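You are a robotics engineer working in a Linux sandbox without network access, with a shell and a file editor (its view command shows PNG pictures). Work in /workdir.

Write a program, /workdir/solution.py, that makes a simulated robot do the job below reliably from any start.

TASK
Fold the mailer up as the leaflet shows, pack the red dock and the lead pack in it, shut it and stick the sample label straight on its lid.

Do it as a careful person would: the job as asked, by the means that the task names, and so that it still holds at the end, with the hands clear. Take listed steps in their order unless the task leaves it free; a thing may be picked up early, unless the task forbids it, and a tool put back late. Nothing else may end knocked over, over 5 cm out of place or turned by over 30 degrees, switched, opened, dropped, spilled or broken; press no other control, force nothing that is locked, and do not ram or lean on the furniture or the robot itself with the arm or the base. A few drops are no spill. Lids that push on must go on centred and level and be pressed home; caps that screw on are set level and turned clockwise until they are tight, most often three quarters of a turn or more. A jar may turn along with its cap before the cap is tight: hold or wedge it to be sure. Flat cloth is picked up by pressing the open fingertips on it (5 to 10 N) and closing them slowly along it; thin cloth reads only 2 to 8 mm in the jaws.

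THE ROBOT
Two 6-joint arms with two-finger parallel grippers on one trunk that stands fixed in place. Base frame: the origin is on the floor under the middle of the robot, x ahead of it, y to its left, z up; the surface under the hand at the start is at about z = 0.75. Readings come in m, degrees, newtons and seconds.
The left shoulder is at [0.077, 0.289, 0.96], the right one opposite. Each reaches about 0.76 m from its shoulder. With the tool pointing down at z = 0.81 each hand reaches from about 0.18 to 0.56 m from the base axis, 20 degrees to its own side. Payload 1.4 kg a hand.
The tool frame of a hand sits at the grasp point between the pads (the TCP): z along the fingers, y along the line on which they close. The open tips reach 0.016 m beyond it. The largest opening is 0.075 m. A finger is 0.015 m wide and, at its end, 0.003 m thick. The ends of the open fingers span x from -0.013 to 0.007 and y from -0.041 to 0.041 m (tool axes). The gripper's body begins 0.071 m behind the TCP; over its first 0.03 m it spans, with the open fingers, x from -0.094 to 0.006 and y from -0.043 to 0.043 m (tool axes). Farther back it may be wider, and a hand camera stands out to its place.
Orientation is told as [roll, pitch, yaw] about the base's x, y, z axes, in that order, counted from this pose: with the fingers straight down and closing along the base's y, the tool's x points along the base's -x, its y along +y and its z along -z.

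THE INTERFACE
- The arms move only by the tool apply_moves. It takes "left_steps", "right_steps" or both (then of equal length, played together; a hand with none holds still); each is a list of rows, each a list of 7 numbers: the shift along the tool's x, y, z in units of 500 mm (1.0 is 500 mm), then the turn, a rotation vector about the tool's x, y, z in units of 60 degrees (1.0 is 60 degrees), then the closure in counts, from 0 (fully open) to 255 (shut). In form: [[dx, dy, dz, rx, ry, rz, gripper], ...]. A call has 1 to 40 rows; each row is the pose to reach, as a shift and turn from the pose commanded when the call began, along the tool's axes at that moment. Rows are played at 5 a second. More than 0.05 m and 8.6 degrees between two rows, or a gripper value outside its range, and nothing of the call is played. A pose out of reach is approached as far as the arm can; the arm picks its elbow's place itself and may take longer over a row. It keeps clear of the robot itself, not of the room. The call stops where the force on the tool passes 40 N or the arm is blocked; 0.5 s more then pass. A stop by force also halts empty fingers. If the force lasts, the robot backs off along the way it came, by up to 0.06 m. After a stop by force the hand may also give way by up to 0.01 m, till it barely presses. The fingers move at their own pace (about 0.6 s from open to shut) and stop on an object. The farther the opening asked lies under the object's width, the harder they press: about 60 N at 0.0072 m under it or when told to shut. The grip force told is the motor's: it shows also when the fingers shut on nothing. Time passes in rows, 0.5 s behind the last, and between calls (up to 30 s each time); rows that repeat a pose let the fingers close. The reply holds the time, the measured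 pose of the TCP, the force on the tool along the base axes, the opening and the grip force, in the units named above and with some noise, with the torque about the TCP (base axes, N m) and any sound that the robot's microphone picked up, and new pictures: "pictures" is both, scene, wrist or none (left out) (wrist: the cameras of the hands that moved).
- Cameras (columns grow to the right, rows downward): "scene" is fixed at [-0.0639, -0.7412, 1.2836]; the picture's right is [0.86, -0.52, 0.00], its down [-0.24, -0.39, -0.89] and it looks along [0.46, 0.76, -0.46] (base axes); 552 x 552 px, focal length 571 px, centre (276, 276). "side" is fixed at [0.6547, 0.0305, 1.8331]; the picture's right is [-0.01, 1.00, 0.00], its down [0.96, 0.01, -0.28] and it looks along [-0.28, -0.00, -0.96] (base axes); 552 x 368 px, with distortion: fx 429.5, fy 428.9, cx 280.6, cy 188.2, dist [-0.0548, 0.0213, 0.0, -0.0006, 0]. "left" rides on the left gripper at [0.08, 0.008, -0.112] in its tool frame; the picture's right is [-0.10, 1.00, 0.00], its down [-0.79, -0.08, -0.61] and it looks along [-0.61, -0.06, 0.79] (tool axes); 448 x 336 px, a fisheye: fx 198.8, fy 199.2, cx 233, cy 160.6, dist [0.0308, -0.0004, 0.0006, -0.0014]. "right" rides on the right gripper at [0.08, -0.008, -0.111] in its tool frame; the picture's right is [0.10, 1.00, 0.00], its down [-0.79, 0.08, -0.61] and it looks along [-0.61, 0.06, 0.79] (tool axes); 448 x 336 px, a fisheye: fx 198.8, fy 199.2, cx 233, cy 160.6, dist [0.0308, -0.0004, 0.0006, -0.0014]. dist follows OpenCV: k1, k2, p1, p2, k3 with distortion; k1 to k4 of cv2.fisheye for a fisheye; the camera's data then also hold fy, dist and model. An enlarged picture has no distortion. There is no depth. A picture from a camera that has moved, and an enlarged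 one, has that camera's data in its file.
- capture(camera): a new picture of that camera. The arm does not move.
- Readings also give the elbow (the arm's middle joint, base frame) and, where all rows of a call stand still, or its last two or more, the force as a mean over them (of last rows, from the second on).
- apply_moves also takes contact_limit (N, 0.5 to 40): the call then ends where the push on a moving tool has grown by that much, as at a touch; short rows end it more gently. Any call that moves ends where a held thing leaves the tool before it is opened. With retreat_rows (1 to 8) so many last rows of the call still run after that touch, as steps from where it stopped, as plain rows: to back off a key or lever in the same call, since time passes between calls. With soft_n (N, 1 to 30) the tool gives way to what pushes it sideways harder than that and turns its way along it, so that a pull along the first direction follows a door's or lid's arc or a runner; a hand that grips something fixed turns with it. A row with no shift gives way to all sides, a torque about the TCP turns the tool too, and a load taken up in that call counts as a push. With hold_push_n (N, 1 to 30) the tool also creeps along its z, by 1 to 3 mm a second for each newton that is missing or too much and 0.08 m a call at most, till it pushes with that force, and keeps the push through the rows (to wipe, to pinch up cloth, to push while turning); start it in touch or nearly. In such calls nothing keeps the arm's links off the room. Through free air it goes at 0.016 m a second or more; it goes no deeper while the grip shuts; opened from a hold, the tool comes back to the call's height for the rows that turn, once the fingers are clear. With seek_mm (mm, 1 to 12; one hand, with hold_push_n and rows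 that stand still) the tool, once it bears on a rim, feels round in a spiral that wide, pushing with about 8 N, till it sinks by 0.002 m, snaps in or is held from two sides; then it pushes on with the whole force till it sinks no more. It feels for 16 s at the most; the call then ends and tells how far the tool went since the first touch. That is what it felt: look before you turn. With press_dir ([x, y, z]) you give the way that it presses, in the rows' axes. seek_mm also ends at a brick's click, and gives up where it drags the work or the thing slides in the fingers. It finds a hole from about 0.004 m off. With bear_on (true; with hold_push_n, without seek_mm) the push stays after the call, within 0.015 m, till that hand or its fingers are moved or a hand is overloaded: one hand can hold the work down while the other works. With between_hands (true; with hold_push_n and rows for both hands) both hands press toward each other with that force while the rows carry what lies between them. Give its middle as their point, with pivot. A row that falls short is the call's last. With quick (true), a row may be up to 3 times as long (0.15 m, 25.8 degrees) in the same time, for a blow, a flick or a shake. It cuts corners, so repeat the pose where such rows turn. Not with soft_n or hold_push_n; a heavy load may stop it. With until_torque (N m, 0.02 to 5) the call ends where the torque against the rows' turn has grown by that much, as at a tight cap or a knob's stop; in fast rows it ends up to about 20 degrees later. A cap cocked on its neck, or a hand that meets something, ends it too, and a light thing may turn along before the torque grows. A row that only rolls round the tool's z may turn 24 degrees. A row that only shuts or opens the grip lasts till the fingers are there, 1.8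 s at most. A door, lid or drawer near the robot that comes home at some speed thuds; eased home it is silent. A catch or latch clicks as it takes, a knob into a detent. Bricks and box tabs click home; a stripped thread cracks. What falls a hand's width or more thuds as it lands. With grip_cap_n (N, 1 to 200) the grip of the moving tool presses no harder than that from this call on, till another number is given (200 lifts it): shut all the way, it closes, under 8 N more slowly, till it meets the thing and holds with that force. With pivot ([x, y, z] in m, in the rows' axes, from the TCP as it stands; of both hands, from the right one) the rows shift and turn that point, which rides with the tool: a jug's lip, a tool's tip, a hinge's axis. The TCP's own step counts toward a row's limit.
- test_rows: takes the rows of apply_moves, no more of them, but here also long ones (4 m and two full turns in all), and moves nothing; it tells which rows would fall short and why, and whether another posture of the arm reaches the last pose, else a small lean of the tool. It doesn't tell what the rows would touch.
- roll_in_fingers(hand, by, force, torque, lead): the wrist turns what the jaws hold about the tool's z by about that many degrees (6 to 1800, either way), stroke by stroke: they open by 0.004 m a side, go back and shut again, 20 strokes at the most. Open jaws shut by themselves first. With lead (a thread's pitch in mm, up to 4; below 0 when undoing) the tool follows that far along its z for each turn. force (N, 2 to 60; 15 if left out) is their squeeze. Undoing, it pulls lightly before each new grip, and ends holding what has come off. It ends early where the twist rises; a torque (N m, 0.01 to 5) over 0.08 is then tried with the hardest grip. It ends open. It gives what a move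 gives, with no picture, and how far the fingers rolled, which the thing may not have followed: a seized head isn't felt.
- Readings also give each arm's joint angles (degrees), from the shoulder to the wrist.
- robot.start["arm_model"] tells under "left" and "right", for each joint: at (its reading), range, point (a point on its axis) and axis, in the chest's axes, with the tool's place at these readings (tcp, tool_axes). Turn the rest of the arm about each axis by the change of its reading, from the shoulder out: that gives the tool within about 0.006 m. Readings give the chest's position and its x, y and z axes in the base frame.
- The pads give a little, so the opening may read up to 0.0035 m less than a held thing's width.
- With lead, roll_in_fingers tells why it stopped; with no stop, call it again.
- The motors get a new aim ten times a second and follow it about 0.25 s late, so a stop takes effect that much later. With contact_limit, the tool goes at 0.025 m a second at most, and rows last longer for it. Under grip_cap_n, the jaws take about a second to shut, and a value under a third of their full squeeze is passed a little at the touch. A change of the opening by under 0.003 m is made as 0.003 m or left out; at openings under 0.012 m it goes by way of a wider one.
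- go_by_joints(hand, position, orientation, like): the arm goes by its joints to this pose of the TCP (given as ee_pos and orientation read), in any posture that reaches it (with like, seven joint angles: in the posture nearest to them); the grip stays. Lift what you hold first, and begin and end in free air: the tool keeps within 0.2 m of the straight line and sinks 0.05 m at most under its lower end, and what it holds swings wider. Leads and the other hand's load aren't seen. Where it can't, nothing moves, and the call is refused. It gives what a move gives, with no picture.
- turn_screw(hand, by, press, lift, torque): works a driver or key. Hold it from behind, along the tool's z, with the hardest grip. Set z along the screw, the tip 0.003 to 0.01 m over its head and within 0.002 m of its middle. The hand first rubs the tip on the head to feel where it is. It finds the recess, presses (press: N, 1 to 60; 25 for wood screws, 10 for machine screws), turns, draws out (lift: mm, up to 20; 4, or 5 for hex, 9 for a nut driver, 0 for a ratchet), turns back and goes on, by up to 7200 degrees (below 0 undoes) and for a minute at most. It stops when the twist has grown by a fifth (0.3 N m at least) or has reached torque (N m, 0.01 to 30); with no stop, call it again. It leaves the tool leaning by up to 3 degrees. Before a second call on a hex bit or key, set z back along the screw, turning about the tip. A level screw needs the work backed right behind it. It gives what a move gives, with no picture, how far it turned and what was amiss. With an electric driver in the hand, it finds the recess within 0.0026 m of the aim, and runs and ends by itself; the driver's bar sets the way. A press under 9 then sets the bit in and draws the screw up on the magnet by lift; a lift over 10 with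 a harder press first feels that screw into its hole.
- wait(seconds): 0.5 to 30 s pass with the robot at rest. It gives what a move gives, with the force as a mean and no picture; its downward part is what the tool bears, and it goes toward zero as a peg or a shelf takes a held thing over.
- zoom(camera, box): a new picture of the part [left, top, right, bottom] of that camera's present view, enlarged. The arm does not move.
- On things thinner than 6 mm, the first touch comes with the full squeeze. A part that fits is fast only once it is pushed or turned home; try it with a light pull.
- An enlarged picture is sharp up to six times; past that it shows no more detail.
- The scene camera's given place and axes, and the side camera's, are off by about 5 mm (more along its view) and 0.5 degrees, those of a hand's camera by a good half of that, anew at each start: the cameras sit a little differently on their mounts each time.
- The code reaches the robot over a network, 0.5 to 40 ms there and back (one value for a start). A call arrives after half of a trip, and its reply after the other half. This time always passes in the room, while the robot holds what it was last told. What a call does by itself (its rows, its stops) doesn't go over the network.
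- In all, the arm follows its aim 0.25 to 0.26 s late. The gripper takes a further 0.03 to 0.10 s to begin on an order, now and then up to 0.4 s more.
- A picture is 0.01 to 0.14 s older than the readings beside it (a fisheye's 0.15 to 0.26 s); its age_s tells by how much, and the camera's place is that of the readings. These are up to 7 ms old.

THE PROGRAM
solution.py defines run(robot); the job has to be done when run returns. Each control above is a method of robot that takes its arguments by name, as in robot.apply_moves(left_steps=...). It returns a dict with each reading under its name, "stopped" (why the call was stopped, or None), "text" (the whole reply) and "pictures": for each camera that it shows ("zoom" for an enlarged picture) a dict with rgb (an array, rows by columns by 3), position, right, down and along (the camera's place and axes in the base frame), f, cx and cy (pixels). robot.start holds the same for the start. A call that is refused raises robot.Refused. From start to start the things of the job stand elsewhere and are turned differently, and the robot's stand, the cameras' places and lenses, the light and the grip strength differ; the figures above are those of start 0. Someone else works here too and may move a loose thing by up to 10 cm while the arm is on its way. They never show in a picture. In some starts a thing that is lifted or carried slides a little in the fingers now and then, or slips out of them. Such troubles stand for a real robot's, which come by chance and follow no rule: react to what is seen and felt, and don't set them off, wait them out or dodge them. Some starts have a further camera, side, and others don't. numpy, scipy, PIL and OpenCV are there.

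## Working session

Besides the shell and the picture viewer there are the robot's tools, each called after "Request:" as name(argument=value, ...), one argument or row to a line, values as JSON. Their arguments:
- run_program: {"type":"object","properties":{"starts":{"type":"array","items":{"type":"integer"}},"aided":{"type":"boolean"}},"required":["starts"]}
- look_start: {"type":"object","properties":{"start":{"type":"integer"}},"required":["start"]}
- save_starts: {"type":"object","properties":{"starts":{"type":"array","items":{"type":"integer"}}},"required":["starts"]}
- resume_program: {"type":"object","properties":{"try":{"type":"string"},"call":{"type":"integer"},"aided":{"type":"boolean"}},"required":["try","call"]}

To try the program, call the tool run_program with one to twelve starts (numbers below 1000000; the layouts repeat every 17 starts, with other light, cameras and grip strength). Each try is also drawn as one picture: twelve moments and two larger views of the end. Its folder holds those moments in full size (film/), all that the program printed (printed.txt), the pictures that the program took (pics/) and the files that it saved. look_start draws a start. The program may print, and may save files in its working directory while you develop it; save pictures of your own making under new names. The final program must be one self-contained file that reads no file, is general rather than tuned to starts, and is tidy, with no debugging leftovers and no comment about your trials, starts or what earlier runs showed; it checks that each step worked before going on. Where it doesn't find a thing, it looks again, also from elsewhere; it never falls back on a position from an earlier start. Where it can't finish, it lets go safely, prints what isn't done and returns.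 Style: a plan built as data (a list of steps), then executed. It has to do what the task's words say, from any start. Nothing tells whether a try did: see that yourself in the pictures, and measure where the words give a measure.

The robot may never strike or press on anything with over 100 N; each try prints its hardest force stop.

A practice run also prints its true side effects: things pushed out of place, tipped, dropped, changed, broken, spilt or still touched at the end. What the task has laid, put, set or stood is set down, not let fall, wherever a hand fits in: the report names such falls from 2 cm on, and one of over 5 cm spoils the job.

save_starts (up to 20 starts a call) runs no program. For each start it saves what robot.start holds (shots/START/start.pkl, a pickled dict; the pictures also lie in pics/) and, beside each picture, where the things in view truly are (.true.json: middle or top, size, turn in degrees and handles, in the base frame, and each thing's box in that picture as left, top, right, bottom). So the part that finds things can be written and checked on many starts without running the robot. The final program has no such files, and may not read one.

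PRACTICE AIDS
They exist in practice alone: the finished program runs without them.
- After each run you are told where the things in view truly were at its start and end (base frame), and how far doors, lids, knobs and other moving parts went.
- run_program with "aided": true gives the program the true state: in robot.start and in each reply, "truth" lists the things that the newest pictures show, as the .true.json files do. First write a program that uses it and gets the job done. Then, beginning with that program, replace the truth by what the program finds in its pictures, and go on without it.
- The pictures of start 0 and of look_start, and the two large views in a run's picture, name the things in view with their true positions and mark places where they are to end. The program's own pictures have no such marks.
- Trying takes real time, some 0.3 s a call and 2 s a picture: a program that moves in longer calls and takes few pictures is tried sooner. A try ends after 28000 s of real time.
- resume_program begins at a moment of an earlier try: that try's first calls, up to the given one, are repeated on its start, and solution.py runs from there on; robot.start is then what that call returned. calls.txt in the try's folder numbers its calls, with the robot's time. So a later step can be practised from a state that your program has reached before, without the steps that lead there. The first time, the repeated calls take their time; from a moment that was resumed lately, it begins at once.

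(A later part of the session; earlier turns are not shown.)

```bash
cd /workdir; ls; wc -l src/* exp/*.py | tail -60
```

```text
__pycache__
dr.sh
dry.py
ed.py
exp
last.sh
mk.sh
mont.py
old
pics
runs
shots
solution.py
src
start0
sum.sh
v
   127 src/a_geom.py
   107 src/b_kin.py
    74 src/c_cam.py
   138 src/d_blank.py
    75 src/e_room.py
   244 src/f_rig.py
    96 src/g_acalib.py
   240 src/g_track.py
   155 src/h_stroke.py
   324 src/i_fold.py
     4 exp/c0.py
    45 exp/calib0.py
    28 exp/calib1.py
    10 exp/calib2.py
    19 exp/calib3.py
   124 exp/dev.py
    23 exp/e1.py
    26 exp/e10.py
    39 exp/e11.py
    28 exp/e2.py
    28 exp/e3.py
    19 exp/e4.py
    14 exp/e5.py
    23 exp/e6.py
    10 exp/e7.py
    25 exp/e8.py
    12 exp/e9.py
    13 exp/f1.py
    23 exp/f2.py
    15 exp/f3.py
    28 exp/f4.py
    29 exp/f5.py
    15 exp/f6.py
    14 exp/f7.py
    12 exp/f8.py
     5 exp/f9.py
    24 exp/feas.py
     9 exp/id1.py
    17 exp/id2.py
    12 exp/id3.py
     8 exp/k0.py
    28 exp/k1.py
    17 exp/kin0.py
     8 exp/lib.py
    11 exp/maps.py
    11 exp/p0.py
    10 exp/p1.py
    32 exp/p2.py
    26 exp/p3.py
    23 exp/p4.py
    30 exp/p5.py
    15 exp/q1.py
    14 exp/q2.py
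    17 exp/q3.py
     9 exp/q4.py
    23 exp/rect.py
    10 exp/t_balls.py
    12 exp/t_blank.py
  2577 total
```

```bash
cd /workdir; cat src/a_geom.py src/b_kin.py src/c_cam.py src/d_blank.py
```

```text
import copy
import re

import numpy as np
import cv2
from scipy.ndimage import map_coordinates
from scipy.optimize import least_squares
from scipy.spatial import ConvexHull
from scipy.spatial.transform import Rotation

# ---------------------------------------------------------------- geometry
TABLE_Z = 0.75
DOWN = np.diag([-1.0, 1.0, -1.0])
EX, EY, EZ = np.eye(3)


class Trouble(Exception):
    """A step that could not be done."""


def rv(v):
    """Rotation matrices of rotation vectors."""
    v = np.array(v, float)
    return Rotation.from_rotvec(v.reshape(-1, 3)).as_matrix().reshape(v.shape + (3,))


def rot(axis, degrees):
    return rv(np.asarray(axis, float) * np.radians(degrees)[..., None])


def log_rot(R):
    return Rotation.from_matrix(R.reshape(-1, 3, 3)).as_rotvec().reshape(R.shape[:-1])


def turned(R, v):
    return (R @ np.asarray(v, float)[..., None])[..., 0]


def pose(R, p):
    T = np.zeros(np.broadcast_shapes(np.shape(R)[:-2], np.shape(p)[:-1]) + (4, 4))
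    T[..., :3, :3], T[..., :3, 3], T[..., 3, 3] = R, p, 1
    return T


def shift(p):
    return pose(np.eye(3), p)


def turn_about(point, axis, degrees):
    R = rot(axis, degrees)
    return pose(R, point - turned(R, point))


def inv(T):
    R = T[..., :3, :3].swapaxes(-1, -2)
    return pose(R, -turned(R, T[..., :3, 3]))


def apply(T, P):
    """Points moved by one pose, or a list of points moved by each of many poses."""
    P = np.asarray(P, float) @ T[..., :3, :3].swapaxes(-1, -2)
    return P + (T[..., None, :3, 3] if P.ndim >= T.ndim > 2 else T[..., :3, 3])


def blend(A, B, t):
    t = np.asarray(t, float)[..., None]
    return pose(A[:3, :3] @ rv(t * log_rot(A[:3, :3].T @ B[:3, :3])), A[:3, 3] + t * (B[:3, 3] - A[:3, 3]))


def gap(A, B):
    """Distance (m) and angle (degrees) between poses."""
    D = inv(A) @ B
    return norm(D[..., :3, 3]), np.degrees(norm(log_rot(D[..., :3, :3])))


def norm(v):
    return np.linalg.norm(v, axis=-1)


def unit(v):
    v = np.asarray(v, float)
    return v / norm(v)[..., None]


def mm(*v):
    return np.array(v, float) / 1000


def wrap(degrees, period=360):
    return (degrees + period / 2) % period - period / 2


def flat_pose(x, y, yaw, z=TABLE_Z):
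    return pose(rot(EZ, yaw), np.stack(np.broadcast_arrays(x, y, z), -1))


def yaw_of(T):
    return np.degrees(np.arctan2(T[..., 1, 0], T[..., 0, 0]))


def tool_axes(roll, pitch, yaw):
    return rot(EZ, yaw) @ rot(EY, pitch) @ rot(EX, roll) @ DOWN


def pointing(fingers, camera):
    """Tool axes with the fingers along one direction and the camera's side toward another."""
    z = unit(fingers)
    y = unit(np.cross(z, camera))
    return np.stack(np.broadcast_arrays(np.cross(y, z), y, z), -1)


def search(cost, size, first=None, count=160, rounds=7, spread=1.0):
    """Lowest cost found by sampling ever closer round the best samples, and where it lies."""
    best = np.zeros(size) if first is None else first
    X = best + spread * RANDOM.standard_normal((3 * count, size))
    for k in range(rounds):
        X[0] = best
        costs = cost(X)
        order = np.argsort(costs)
        best, lowest, parents = X[order[0]], costs[order[0]], X[order[:max(2, 14 - 2 * k)]]
        X = parents[RANDOM.integers(len(parents), size=count)]
        X = X + spread * 0.45 * 0.72 ** k * RANDOM.standard_normal(X.shape) * (RANDOM.random(X.shape) < 0.6)
    return lowest, best


RANDOM = np.random.default_rng(0)

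# ---------------------------------------------------------------- arm model
# A hand's pose has the tool's axes and its origin between the fingertips.
SIDE = {'left': 1, 'right': -1}
JOINT_RANGE = np.radians([[-148, 173], [-88, 118], [22, 175], [-88, 88], [2, 178], [-118, 118]])
FRICTION = np.radians([0.35, 1.1, 0.65, 0.68, 0.8, 0.65])     # how far a joint trails its command
BACKLASH = np.radians([0.19, 0.05, 0.06, 0.1, 0.12, 0.14])
STIFFNESS = np.array([80.0, 80, 80, 10, 10, 10])              # N m per radian
SAG = np.radians([0, 0.1, 0.22, 0.2, 0.5, 0])                 # per N m of gravity load
TIP = shift(mm(1, 0, 16))                                     # from the TCP
OPEN, SHUT = 0.075, 0.0


def arm_chain(s):
    points = np.array([[.06, .3 * s, .9191], [.08, .3 * s, .96], [.08, .3 * s, 1.224],
                       [.02, .3 * s, 1.469], [.02, .3 * s, 1.543], [.02, .3 * s, 1.543]])
    axes = np.array([-s * EZ, EY, EY, EY, -s * EX, EY])
    return points, axes, pose([[1, 0, 0], [0, 0, -s], [0, s, 0]], [.064, .1337 * s, 1.543]) @ TIP


CHAIN = {hand: arm_chain(s) for hand, s in SIDE.items()}


def link_moves(hand, q):
    """How each link has moved from its place in the stretched arm."""
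    points, axes, _ = CHAIN[hand]
    T = turn_about(points, axes, np.degrees(q))
    for j in range(1, 6):
        T[..., j, :, :] = T[..., j - 1, :, :] @ T[..., j, :, :]
    return T


def fk(hand, q):
    return link_moves(hand, q)[..., 5, :, :] @ CHAIN[hand][2]


def ik(hand, T):
    """Joint angles for poses of the hand; out of reach, the elbow passes its range."""
    s, x, z = SIDE[hand], T[..., :3, 0], T[..., :3, 2]
    wrist = T[..., :3, 3] - 0.045 * x - 0.1823 * z - [0.06, 0.3 * s, 0.96]
    heading = np.arctan2(wrist[..., 1], wrist[..., 0])
    ahead = np.stack([np.cos(heading), np.sin(heading), 0 * heading], -1)
    pitch = np.arctan2((z * ahead).sum(-1), z[..., 2]) % (2 * np.pi)
    x0 = ahead * np.cos(pitch)[..., None] - EZ * np.sin(pitch)[..., None]
    r, h = norm(wrist[..., :2]) - 0.02 - 0.074 * np.sin(pitch), wrist[..., 2] - 0.074 * np.cos(pitch)
    upper, fore = 0.264, np.hypot(0.06, 0.245)
    c = (r * r + h * h - upper ** 2 - fore ** 2) / (2 * upper * fore)
    bend = np.arccos(np.clip(c, -1, 1)) - np.maximum(c - 1, 0)
    q2, q3 = np.arctan2(r, h) - np.arctan2(fore * np.sin(bend), upper + fore * np.cos(bend)), bend + np.arctan2(0.06, 0.245)
    return np.stack([-s * heading, q2, q3, pitch - q2 - q3, np.arccos(np.clip(-s * np.cross(ahead, z)[..., 2], -1, 1)),
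                     np.arctan2(-s * (x * np.cross(z, x0)).sum(-1), (x * x0).sum(-1))], -1)


def joint_margin(q):
    """Degrees left to the nearest joint stop."""
    return np.degrees(np.minimum(q - JOINT_RANGE[:, 0], JOINT_RANGE[:, 1] - q).min(-1))


def joint_lines(hand, q):
    T, (points, axes, tool) = link_moves(hand, q), CHAIN[hand]
    return turned(T[..., :3, :3], points) + T[..., :3, 3], turned(T[..., :3, :3], axes), T[..., 5, :, :] @ tool


def gravity_load(hand, q):
    P, A, T = joint_lines(hand, q)
    masses = [(P[..., 1:3, :].mean(-2), 1.2, 2), (P[..., 2:4, :].mean(-2), 1.0, 3),
              (P[..., 4, :] + 0.04 * SIDE[hand] * A[..., 4, :], 0.4, 4), (apply(T, mm(-45, 0, -126)), 0.9, 6)]
    return sum(9.81 * mass * np.cross(centre[..., None, :] - P, A)[..., 2] * (np.arange(6) < n) for centre, mass, n in masses)


def wrench(push):
    """A force, with no torque unless it comes with one."""
    return np.concatenate([push, np.zeros(np.shape(push))], -1)[..., :6]


def give(hand, q, push):
    """How far each joint's command must lead for the fingertips to push with that force (and torque)."""
    P, A, T = joint_lines(hand, q)
    return turned(np.concatenate([np.cross(A, T[..., None, :3, 3] - P), A], -1), wrench(push)) / STIFFNESS


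def beads(a, b, radius, n):
    """A row of balls from a to b: x, y, z and radius, given in mm."""
    return np.linspace([*a, np.ravel(radius)[0]], [*b, np.ravel(radius)[-1]], n) / 1000


# The arm as balls: one finger and the hand in the hand's axes, the links as in the stretched left arm.
FINGER = np.concatenate([beads((3, 1.3, -3), (2, 3, -28), (2.5, 4.5), 4), beads((-3, 1.3, -3), (-13, 3, -28), (2.5, 4.5), 4),
                         beads((-1, 5, -42), (-5, 10, -66), (7, 12), 3), beads((-23, 5, -42), (-62, 10, -68), (7, 12), 4),
                         beads((-82, 11, -83), (-8, 11, -83), 14, 4)])
HAND = np.concatenate([beads((-45, 0, -150), (-45, 0, -125), 34, 2), beads((84, 0, -135), (84, 0, -135), 21, 1),
                       beads((5, 0, -150), (52, 0, -141), 11, 3), beads((-85, 0, -115), (-85, 0, -115), 24, 1)]
                      + [beads((-76, y, -102), (-12, y, -102), 19, 3) for y in (-29, 0, 29)])
LINKS = {4: beads((20, 305, 1543), (20, 270, 1543), 38, 2), 3: beads((-20, 300, 1500), (-45, 300, 1543), 40, 2),
         2: beads((20, 300, 1469), (20, 300, 1224), 42, 7), 1: beads((80, 300, 1224), (80, 300, 1030), 48, 4)}
RADII = np.concatenate([FINGER, FINGER, HAND, *LINKS.values()])[:, 3]
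FROM_TIP = np.r_[-FINGER[:, 2], -FINGER[:, 2], -HAND[:, 2], np.full(sum(map(len, LINKS.values())), 0.2)]


def arm_balls(hand, q, opening):
    """Centres of the arm's balls."""
    T = link_moves(hand, q)
    finger = FINGER[:, :3] + np.asarray(opening, float)[..., None, None] * EY / 2
    tool = T[..., 5, :, :] @ CHAIN[hand][2]
    return np.concatenate([apply(tool, finger), apply(tool, finger * [1, -1, 1]), apply(tool, HAND[:, :3])]
                          + [apply(T[..., j, :, :], balls[:, :3] * [1, SIDE[hand], 1]) for j, balls in LINKS.items()], -2)


# ---------------------------------------------------------------- cameras
class View:
    """One picture with its camera."""

    def __init__(self, data):
        self.rgb = np.asarray(data['rgb'])
        axes = np.array([data['right'], data['down'], data['along']], float).T
        self.told = pose(Rotation.from_matrix(axes).as_matrix(), data['position'])
        self.T = self.told.copy()
        self.f = np.array([data['f'], data.get('fy', data['f'])], float)
        self.c = np.array([data['cx'], data['cy']], float) - 0.5
        self.dist = data.get('dist')
        self.fisheye = data.get('model') == 'fisheye'
        self.size = np.array(self.rgb.shape[1::-1])
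        self.smooth = cv2.GaussianBlur(self.rgb.astype(np.float32), (0, 0), 0.6)

    def project(self, P, T=None):
        T = self.T if T is None else T
        d = (np.asarray(P, float) - T[:3, 3]) @ T[:3, :3]
        xy, z, k = d[..., :2], d[..., 2:], self.dist
        if self.fisheye:
            r = np.linalg.norm(xy, axis=-1, keepdims=True) + 1e-12
            t = np.arctan2(r, z)
            u = np.minimum(t, 1.6) ** 2
            xy = xy / r * t * (1 + u * (k[0] + u * (k[1] + u * (k[2] + u * k[3]))))
        else:
            xy = xy / np.maximum(z, 1e-3)
            if k is not None:
                u = np.minimum((xy ** 2).sum(-1, keepdims=True), 2.0)
                xy = xy * (1 + u * (k[0] + u * (k[1] + u * k[4])))
        return self.c + self.f * xy

    def rays(self, uv):
        """Unit directions, in the camera's axes, of pixels."""
        seen = (np.asarray(uv, float) - self.c) / self.f
        r = np.linalg.norm(seen, axis=-1, keepdims=True) + 1e-12
        t, k = r, self.dist
        for _ in range(6 if k is not None else 0):
            u = np.minimum(t, 1.5) ** 2
            t = r / (1 + u * (k[0] + u * (k[1] + u * (k[2] + u * k[3] if self.fisheye else k[4]))))
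        if not self.fisheye:
            t = np.arctan(t)
        return np.concatenate([seen / r * np.sin(t), np.cos(t)], -1)

    def on_plane(self, uv, z):
        d = self.rays(uv) @ self.T[:3, :3].T
        return self.T[:3, 3] + d * ((z - self.T[2, 3]) / d[..., 2:])

    def inside(self, uv, margin=2):
        ok = ((uv > margin) & (uv < self.size - 1 - margin)).all(-1)
        if self.fisheye:
            ok &= np.linalg.norm(uv - self.size / 2, axis=-1) < 0.47 * self.size[0] - margin
        return ok

    def colours(self, uv):
        shape = uv.shape[:-1]
        at = [uv[..., 1].ravel(), uv[..., 0].ravel()]
        return np.stack([map_coordinates(self.smooth[..., k], at, order=1, mode='nearest') for k in range(3)], -1).reshape(shape + (3,))


def warmth(rgb):
    """About +0.2 on brown card, below 0 on the blue bench, near 0 on greys."""
    return (rgb[..., 0] - rgb[..., 2]) / (rgb.sum(-1) + 30)


def is_card(rgb):
    r, g, b = rgb[..., 0], rgb[..., 1], rgb[..., 2]
    return (warmth(rgb) > 0.08) & (g > 0.6 * r) & (r > g) & (r > 45)


def is_bench(rgb):
    return (warmth(rgb) < -0.06) & (rgb[..., 2] > 0.85 * rgb[..., 1])


# ---------------------------------------------------------------- the mailer's die-cut (mm)
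# Mailer frame: origin under the middle of the floor, x toward the lid, y to the left.
CARD = 0.0016
FLOOR_X, FLOOR_Y, EAR_Y, WING_Y = 51.0, 80.9, 78.4, 72.7
LID_X, TUCK_X, TOP_Y, INNER_Y = 114.6, 214.6, 145.0, 149.6


def both_halves(half):
    return half + [(x, -y) for x, y in half[::-1]]


def die_cut():
    """name: (parent, point on the crease, axis of the fold, outline)."""
    notch = [(-114.6 + 11 * np.cos(a), 11 * np.sin(a)) for a in np.radians([15, 50, 90])]
    ear = [(53, EAR_Y), (53, 121), (57.5, 125.1), (97, 125), (111.5, 100.3), (113, EAR_Y)]
    wing = [(117.3, WING_Y), (118.5, 82), (121.7, 90.4), (127, 99.3), (136.3, 109.5), (147, 119),
            (159.3, 128.1), (189.7, 128.1), (209.7, WING_Y)]
    cut = {
        'floor': (None, (0, 0), EY, both_halves([(-FLOOR_X, FLOOR_Y), (FLOOR_X, FLOOR_Y)])),
        'front': ('floor', (-FLOOR_X, 0), EY, both_halves(notch + [(-LID_X, EAR_Y), (-FLOOR_X, EAR_Y)])),
        'back': ('floor', (FLOOR_X, 0), -EY, both_halves([(FLOOR_X, EAR_Y), (LID_X, EAR_Y)])),
        'lid': ('back', (LID_X, 0), -EY, both_halves([(LID_X, WING_Y), (TUCK_X, WING_Y)])),
        'tuck': ('lid', (TUCK_X, 0), -EY, both_halves([(TUCK_X, 68.4), (251, 68.4), (259.3, 66.7), (267, 61.2), (271.3, 54), (273, 46)])),
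    }
    for name, s in SIDE.items():
        def side(parent, y, outline):
            return parent, (0, s * y), s * EX, [(a, s * b) for a, b in outline]
        cut['front ear ' + name] = side('front', EAR_Y, [(-x, y) for x, y in ear])
        cut['back ear ' + name] = side('back', EAR_Y, ear)
        cut['wing ' + name] = side('lid', WING_Y, wing)
        cut['outer ' + name] = side('floor', FLOOR_Y, [(-52, FLOOR_Y), (-52, TOP_Y), (52, TOP_Y), (52, FLOOR_Y)])
        cut['top ' + name] = side('outer ' + name, TOP_Y, [(-48.5, TOP_Y), (-48.3, INNER_Y), (48.3, INNER_Y), (48.5, TOP_Y)])
        cut['inner ' + name] = side('top ' + name, INNER_Y, [(-48.3, INNER_Y), (-45.3, 211.6), (-10.8, 211.6), (-7.5, 213.4),
                                                             (7.5, 213.4), (10.8, 211.6), (45.3, 211.6), (48.3, INNER_Y)])
    return {name: (parent, np.r_[mm(*at), CARD / 2], axis, np.c_[np.array(outline) / 1000, np.full(len(outline), CARD / 2)])
            for name, (parent, at, axis, outline) in cut.items()}


PANELS = die_cut()


def panel_poses(M, folds):
    """Where each panel is, as a move of its place in the flat blank."""
    poses = {}
    for name, (parent, at, axis, _) in PANELS.items():
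        poses[name] = M @ folds.get(name, np.eye(4)) if parent is None else poses[parent] @ turn_about(at, axis, folds.get(name, 0.0))
    return poses


def blank_mask(step, reach):
    n = int(round(reach / step))
    mask = np.zeros((2 * n + 1, 2 * n + 1), np.uint8)
    for _, _, _, outline in PANELS.values():
        cv2.fillPoly(mask, [np.round((outline[:, 1::-1] / step + n) * 16).astype(np.int32)], 1, shift=4)
    return mask


def edge_samples(outline, spacing):
    """Points along an outline with their directions and outward normals."""
    centre, samples = outline.mean(0), []
    for a, b in zip(outline, np.roll(outline, -1, 0)):
        length = np.linalg.norm(b - a)
        if length > 0.007:
            along = (b - a) / length
            out = np.cross(along, EZ)
            out *= np.sign(out @ (a - centre))
            n = max(1, int(length / spacing))
            samples += [(a + (b - a) * (k + 0.5) / n, along, out) for k in range(n)]
    return np.array(samples).reshape(-1, 3, 3)


def blank_rim():
    samples = np.concatenate([edge_samples(outline, 0.005) for _, _, _, outline in PANELS.values()])
    beyond = np.round((samples[:, 0, :2] + 0.004 * samples[:, 2, :2]) / 0.001).astype(int) + 300
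    return samples[blank_mask(0.001, 0.3)[beyond[:, 0], beyond[:, 1]] == 0]


RIM = blank_rim()


def find_blank(views):
    """Rough pose of the flat blank and how well it matches (1 at best)."""
    step = 0.005
    xs, ys = np.arange(-0.3, 1.2, step), np.arange(-0.9, 0.9, step)
    grid = np.stack(np.meshgrid(xs, ys, [TABLE_Z], indexing='ij'), -1)[:, :, 0]
    total, weight = np.zeros(grid.shape[:2]), np.zeros(grid.shape[:2])
    for view in views:
        uv = view.project(grid)
        rgb, seen = view.colours(uv), view.inside(uv)
        card, bench = is_card(rgb) & seen, is_bench(rgb) & seen
        total += card * 1.0 - bench
        weight += card | bench
    evidence = (total / np.maximum(weight, 1)).astype(np.float32)
    mask = blank_mask(step, 0.32).astype(np.float32)
    around = cv2.dilate(mask, cv2.getStructuringElement(cv2.MORPH_ELLIPSE, (13, 13))) - mask
    pattern, n = (mask / mask.sum() - around / around.sum()) / 2, len(mask) // 2
    best = (-1, None)
    for yaw in range(-120, 121, 3):
        turned = cv2.warpAffine(pattern, cv2.getRotationMatrix2D((n, n), yaw, 1), pattern.shape)
        _, score, _, (j, i) = cv2.minMaxLoc(cv2.matchTemplate(evidence, turned, cv2.TM_CCORR))
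        if score > best[0]:
            best = (score, flat_pose(xs[i + n], ys[j + n], yaw))
    return best[1], best[0]


def camera_from_blank(view, M, searches=(28, 20, 14, 9, 6, 4, 3)):
    """The camera's pose against the flat blank's rim, or None."""
    P, along, out = apply(M, RIM[:, 0]), RIM[:, 1] @ M[:3, :3].T, RIM[:, 2] @ M[:3, :3].T
    T = view.T.copy()
    for reach in searches:
        uv = view.project(P, T)
        normal = unit((view.project(P + 0.001 * along, T) - uv)[:, ::-1] * [-1, 1])
        normal *= np.sign(((view.project(P + 0.001 * out, T) - uv) * normal).sum(1))[:, None]
        s = np.arange(-reach - 3, reach + 3.1, 0.5)
        line = uv[:, None] + normal[:, None] * s[:, None]
        rgb = view.colours(line)
        drop = rgb[:, 5:-7, 0] - rgb[:, 7:-5, 0]
        rim = is_card(rgb[:, :-12]) & is_bench(rgb[:, 12:]) & view.inside(line[:, 6:-6], 4)
        k = np.where(rim, drop, -1).argmax(1)
        i = np.arange(len(k))
        good = rim[i, k] & (k > 0) & (k < drop.shape[1] - 1)
        if good.sum() < 50:
            return None
        i, k, normal = i[good], k[good], normal[good]
        a, b, c = drop[i, k - 1], drop[i, k], drop[i, k + 1]
        found = uv[i] + normal * (s[k + 6] + 0.5 * np.clip(0.5 * (a - c) / (a - 2 * b + c - 1e-6), -1, 1))[:, None]

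        def misfit(x):
            return ((view.project(P[i], T @ pose(rv(x[:3]), x[3:])) - found) * normal).sum(1)
        for _ in range(3):
            r = misfit(np.zeros(6))
            J = np.stack([(misfit(d) - r) / 1e-5 for d in 1e-5 * np.eye(6)], 1)
            w = 1 / (1 + (4 * r / reach) ** 2)
            x = -np.linalg.solve(J.T @ (J * w[:, None]) + np.diag([1e2] * 3 + [1e4] * 3), J.T @ (w * r))
            T = T @ pose(rv(x[:3]), x[3:])
    return T if np.median(np.abs(r)) < 0.5 else None
```

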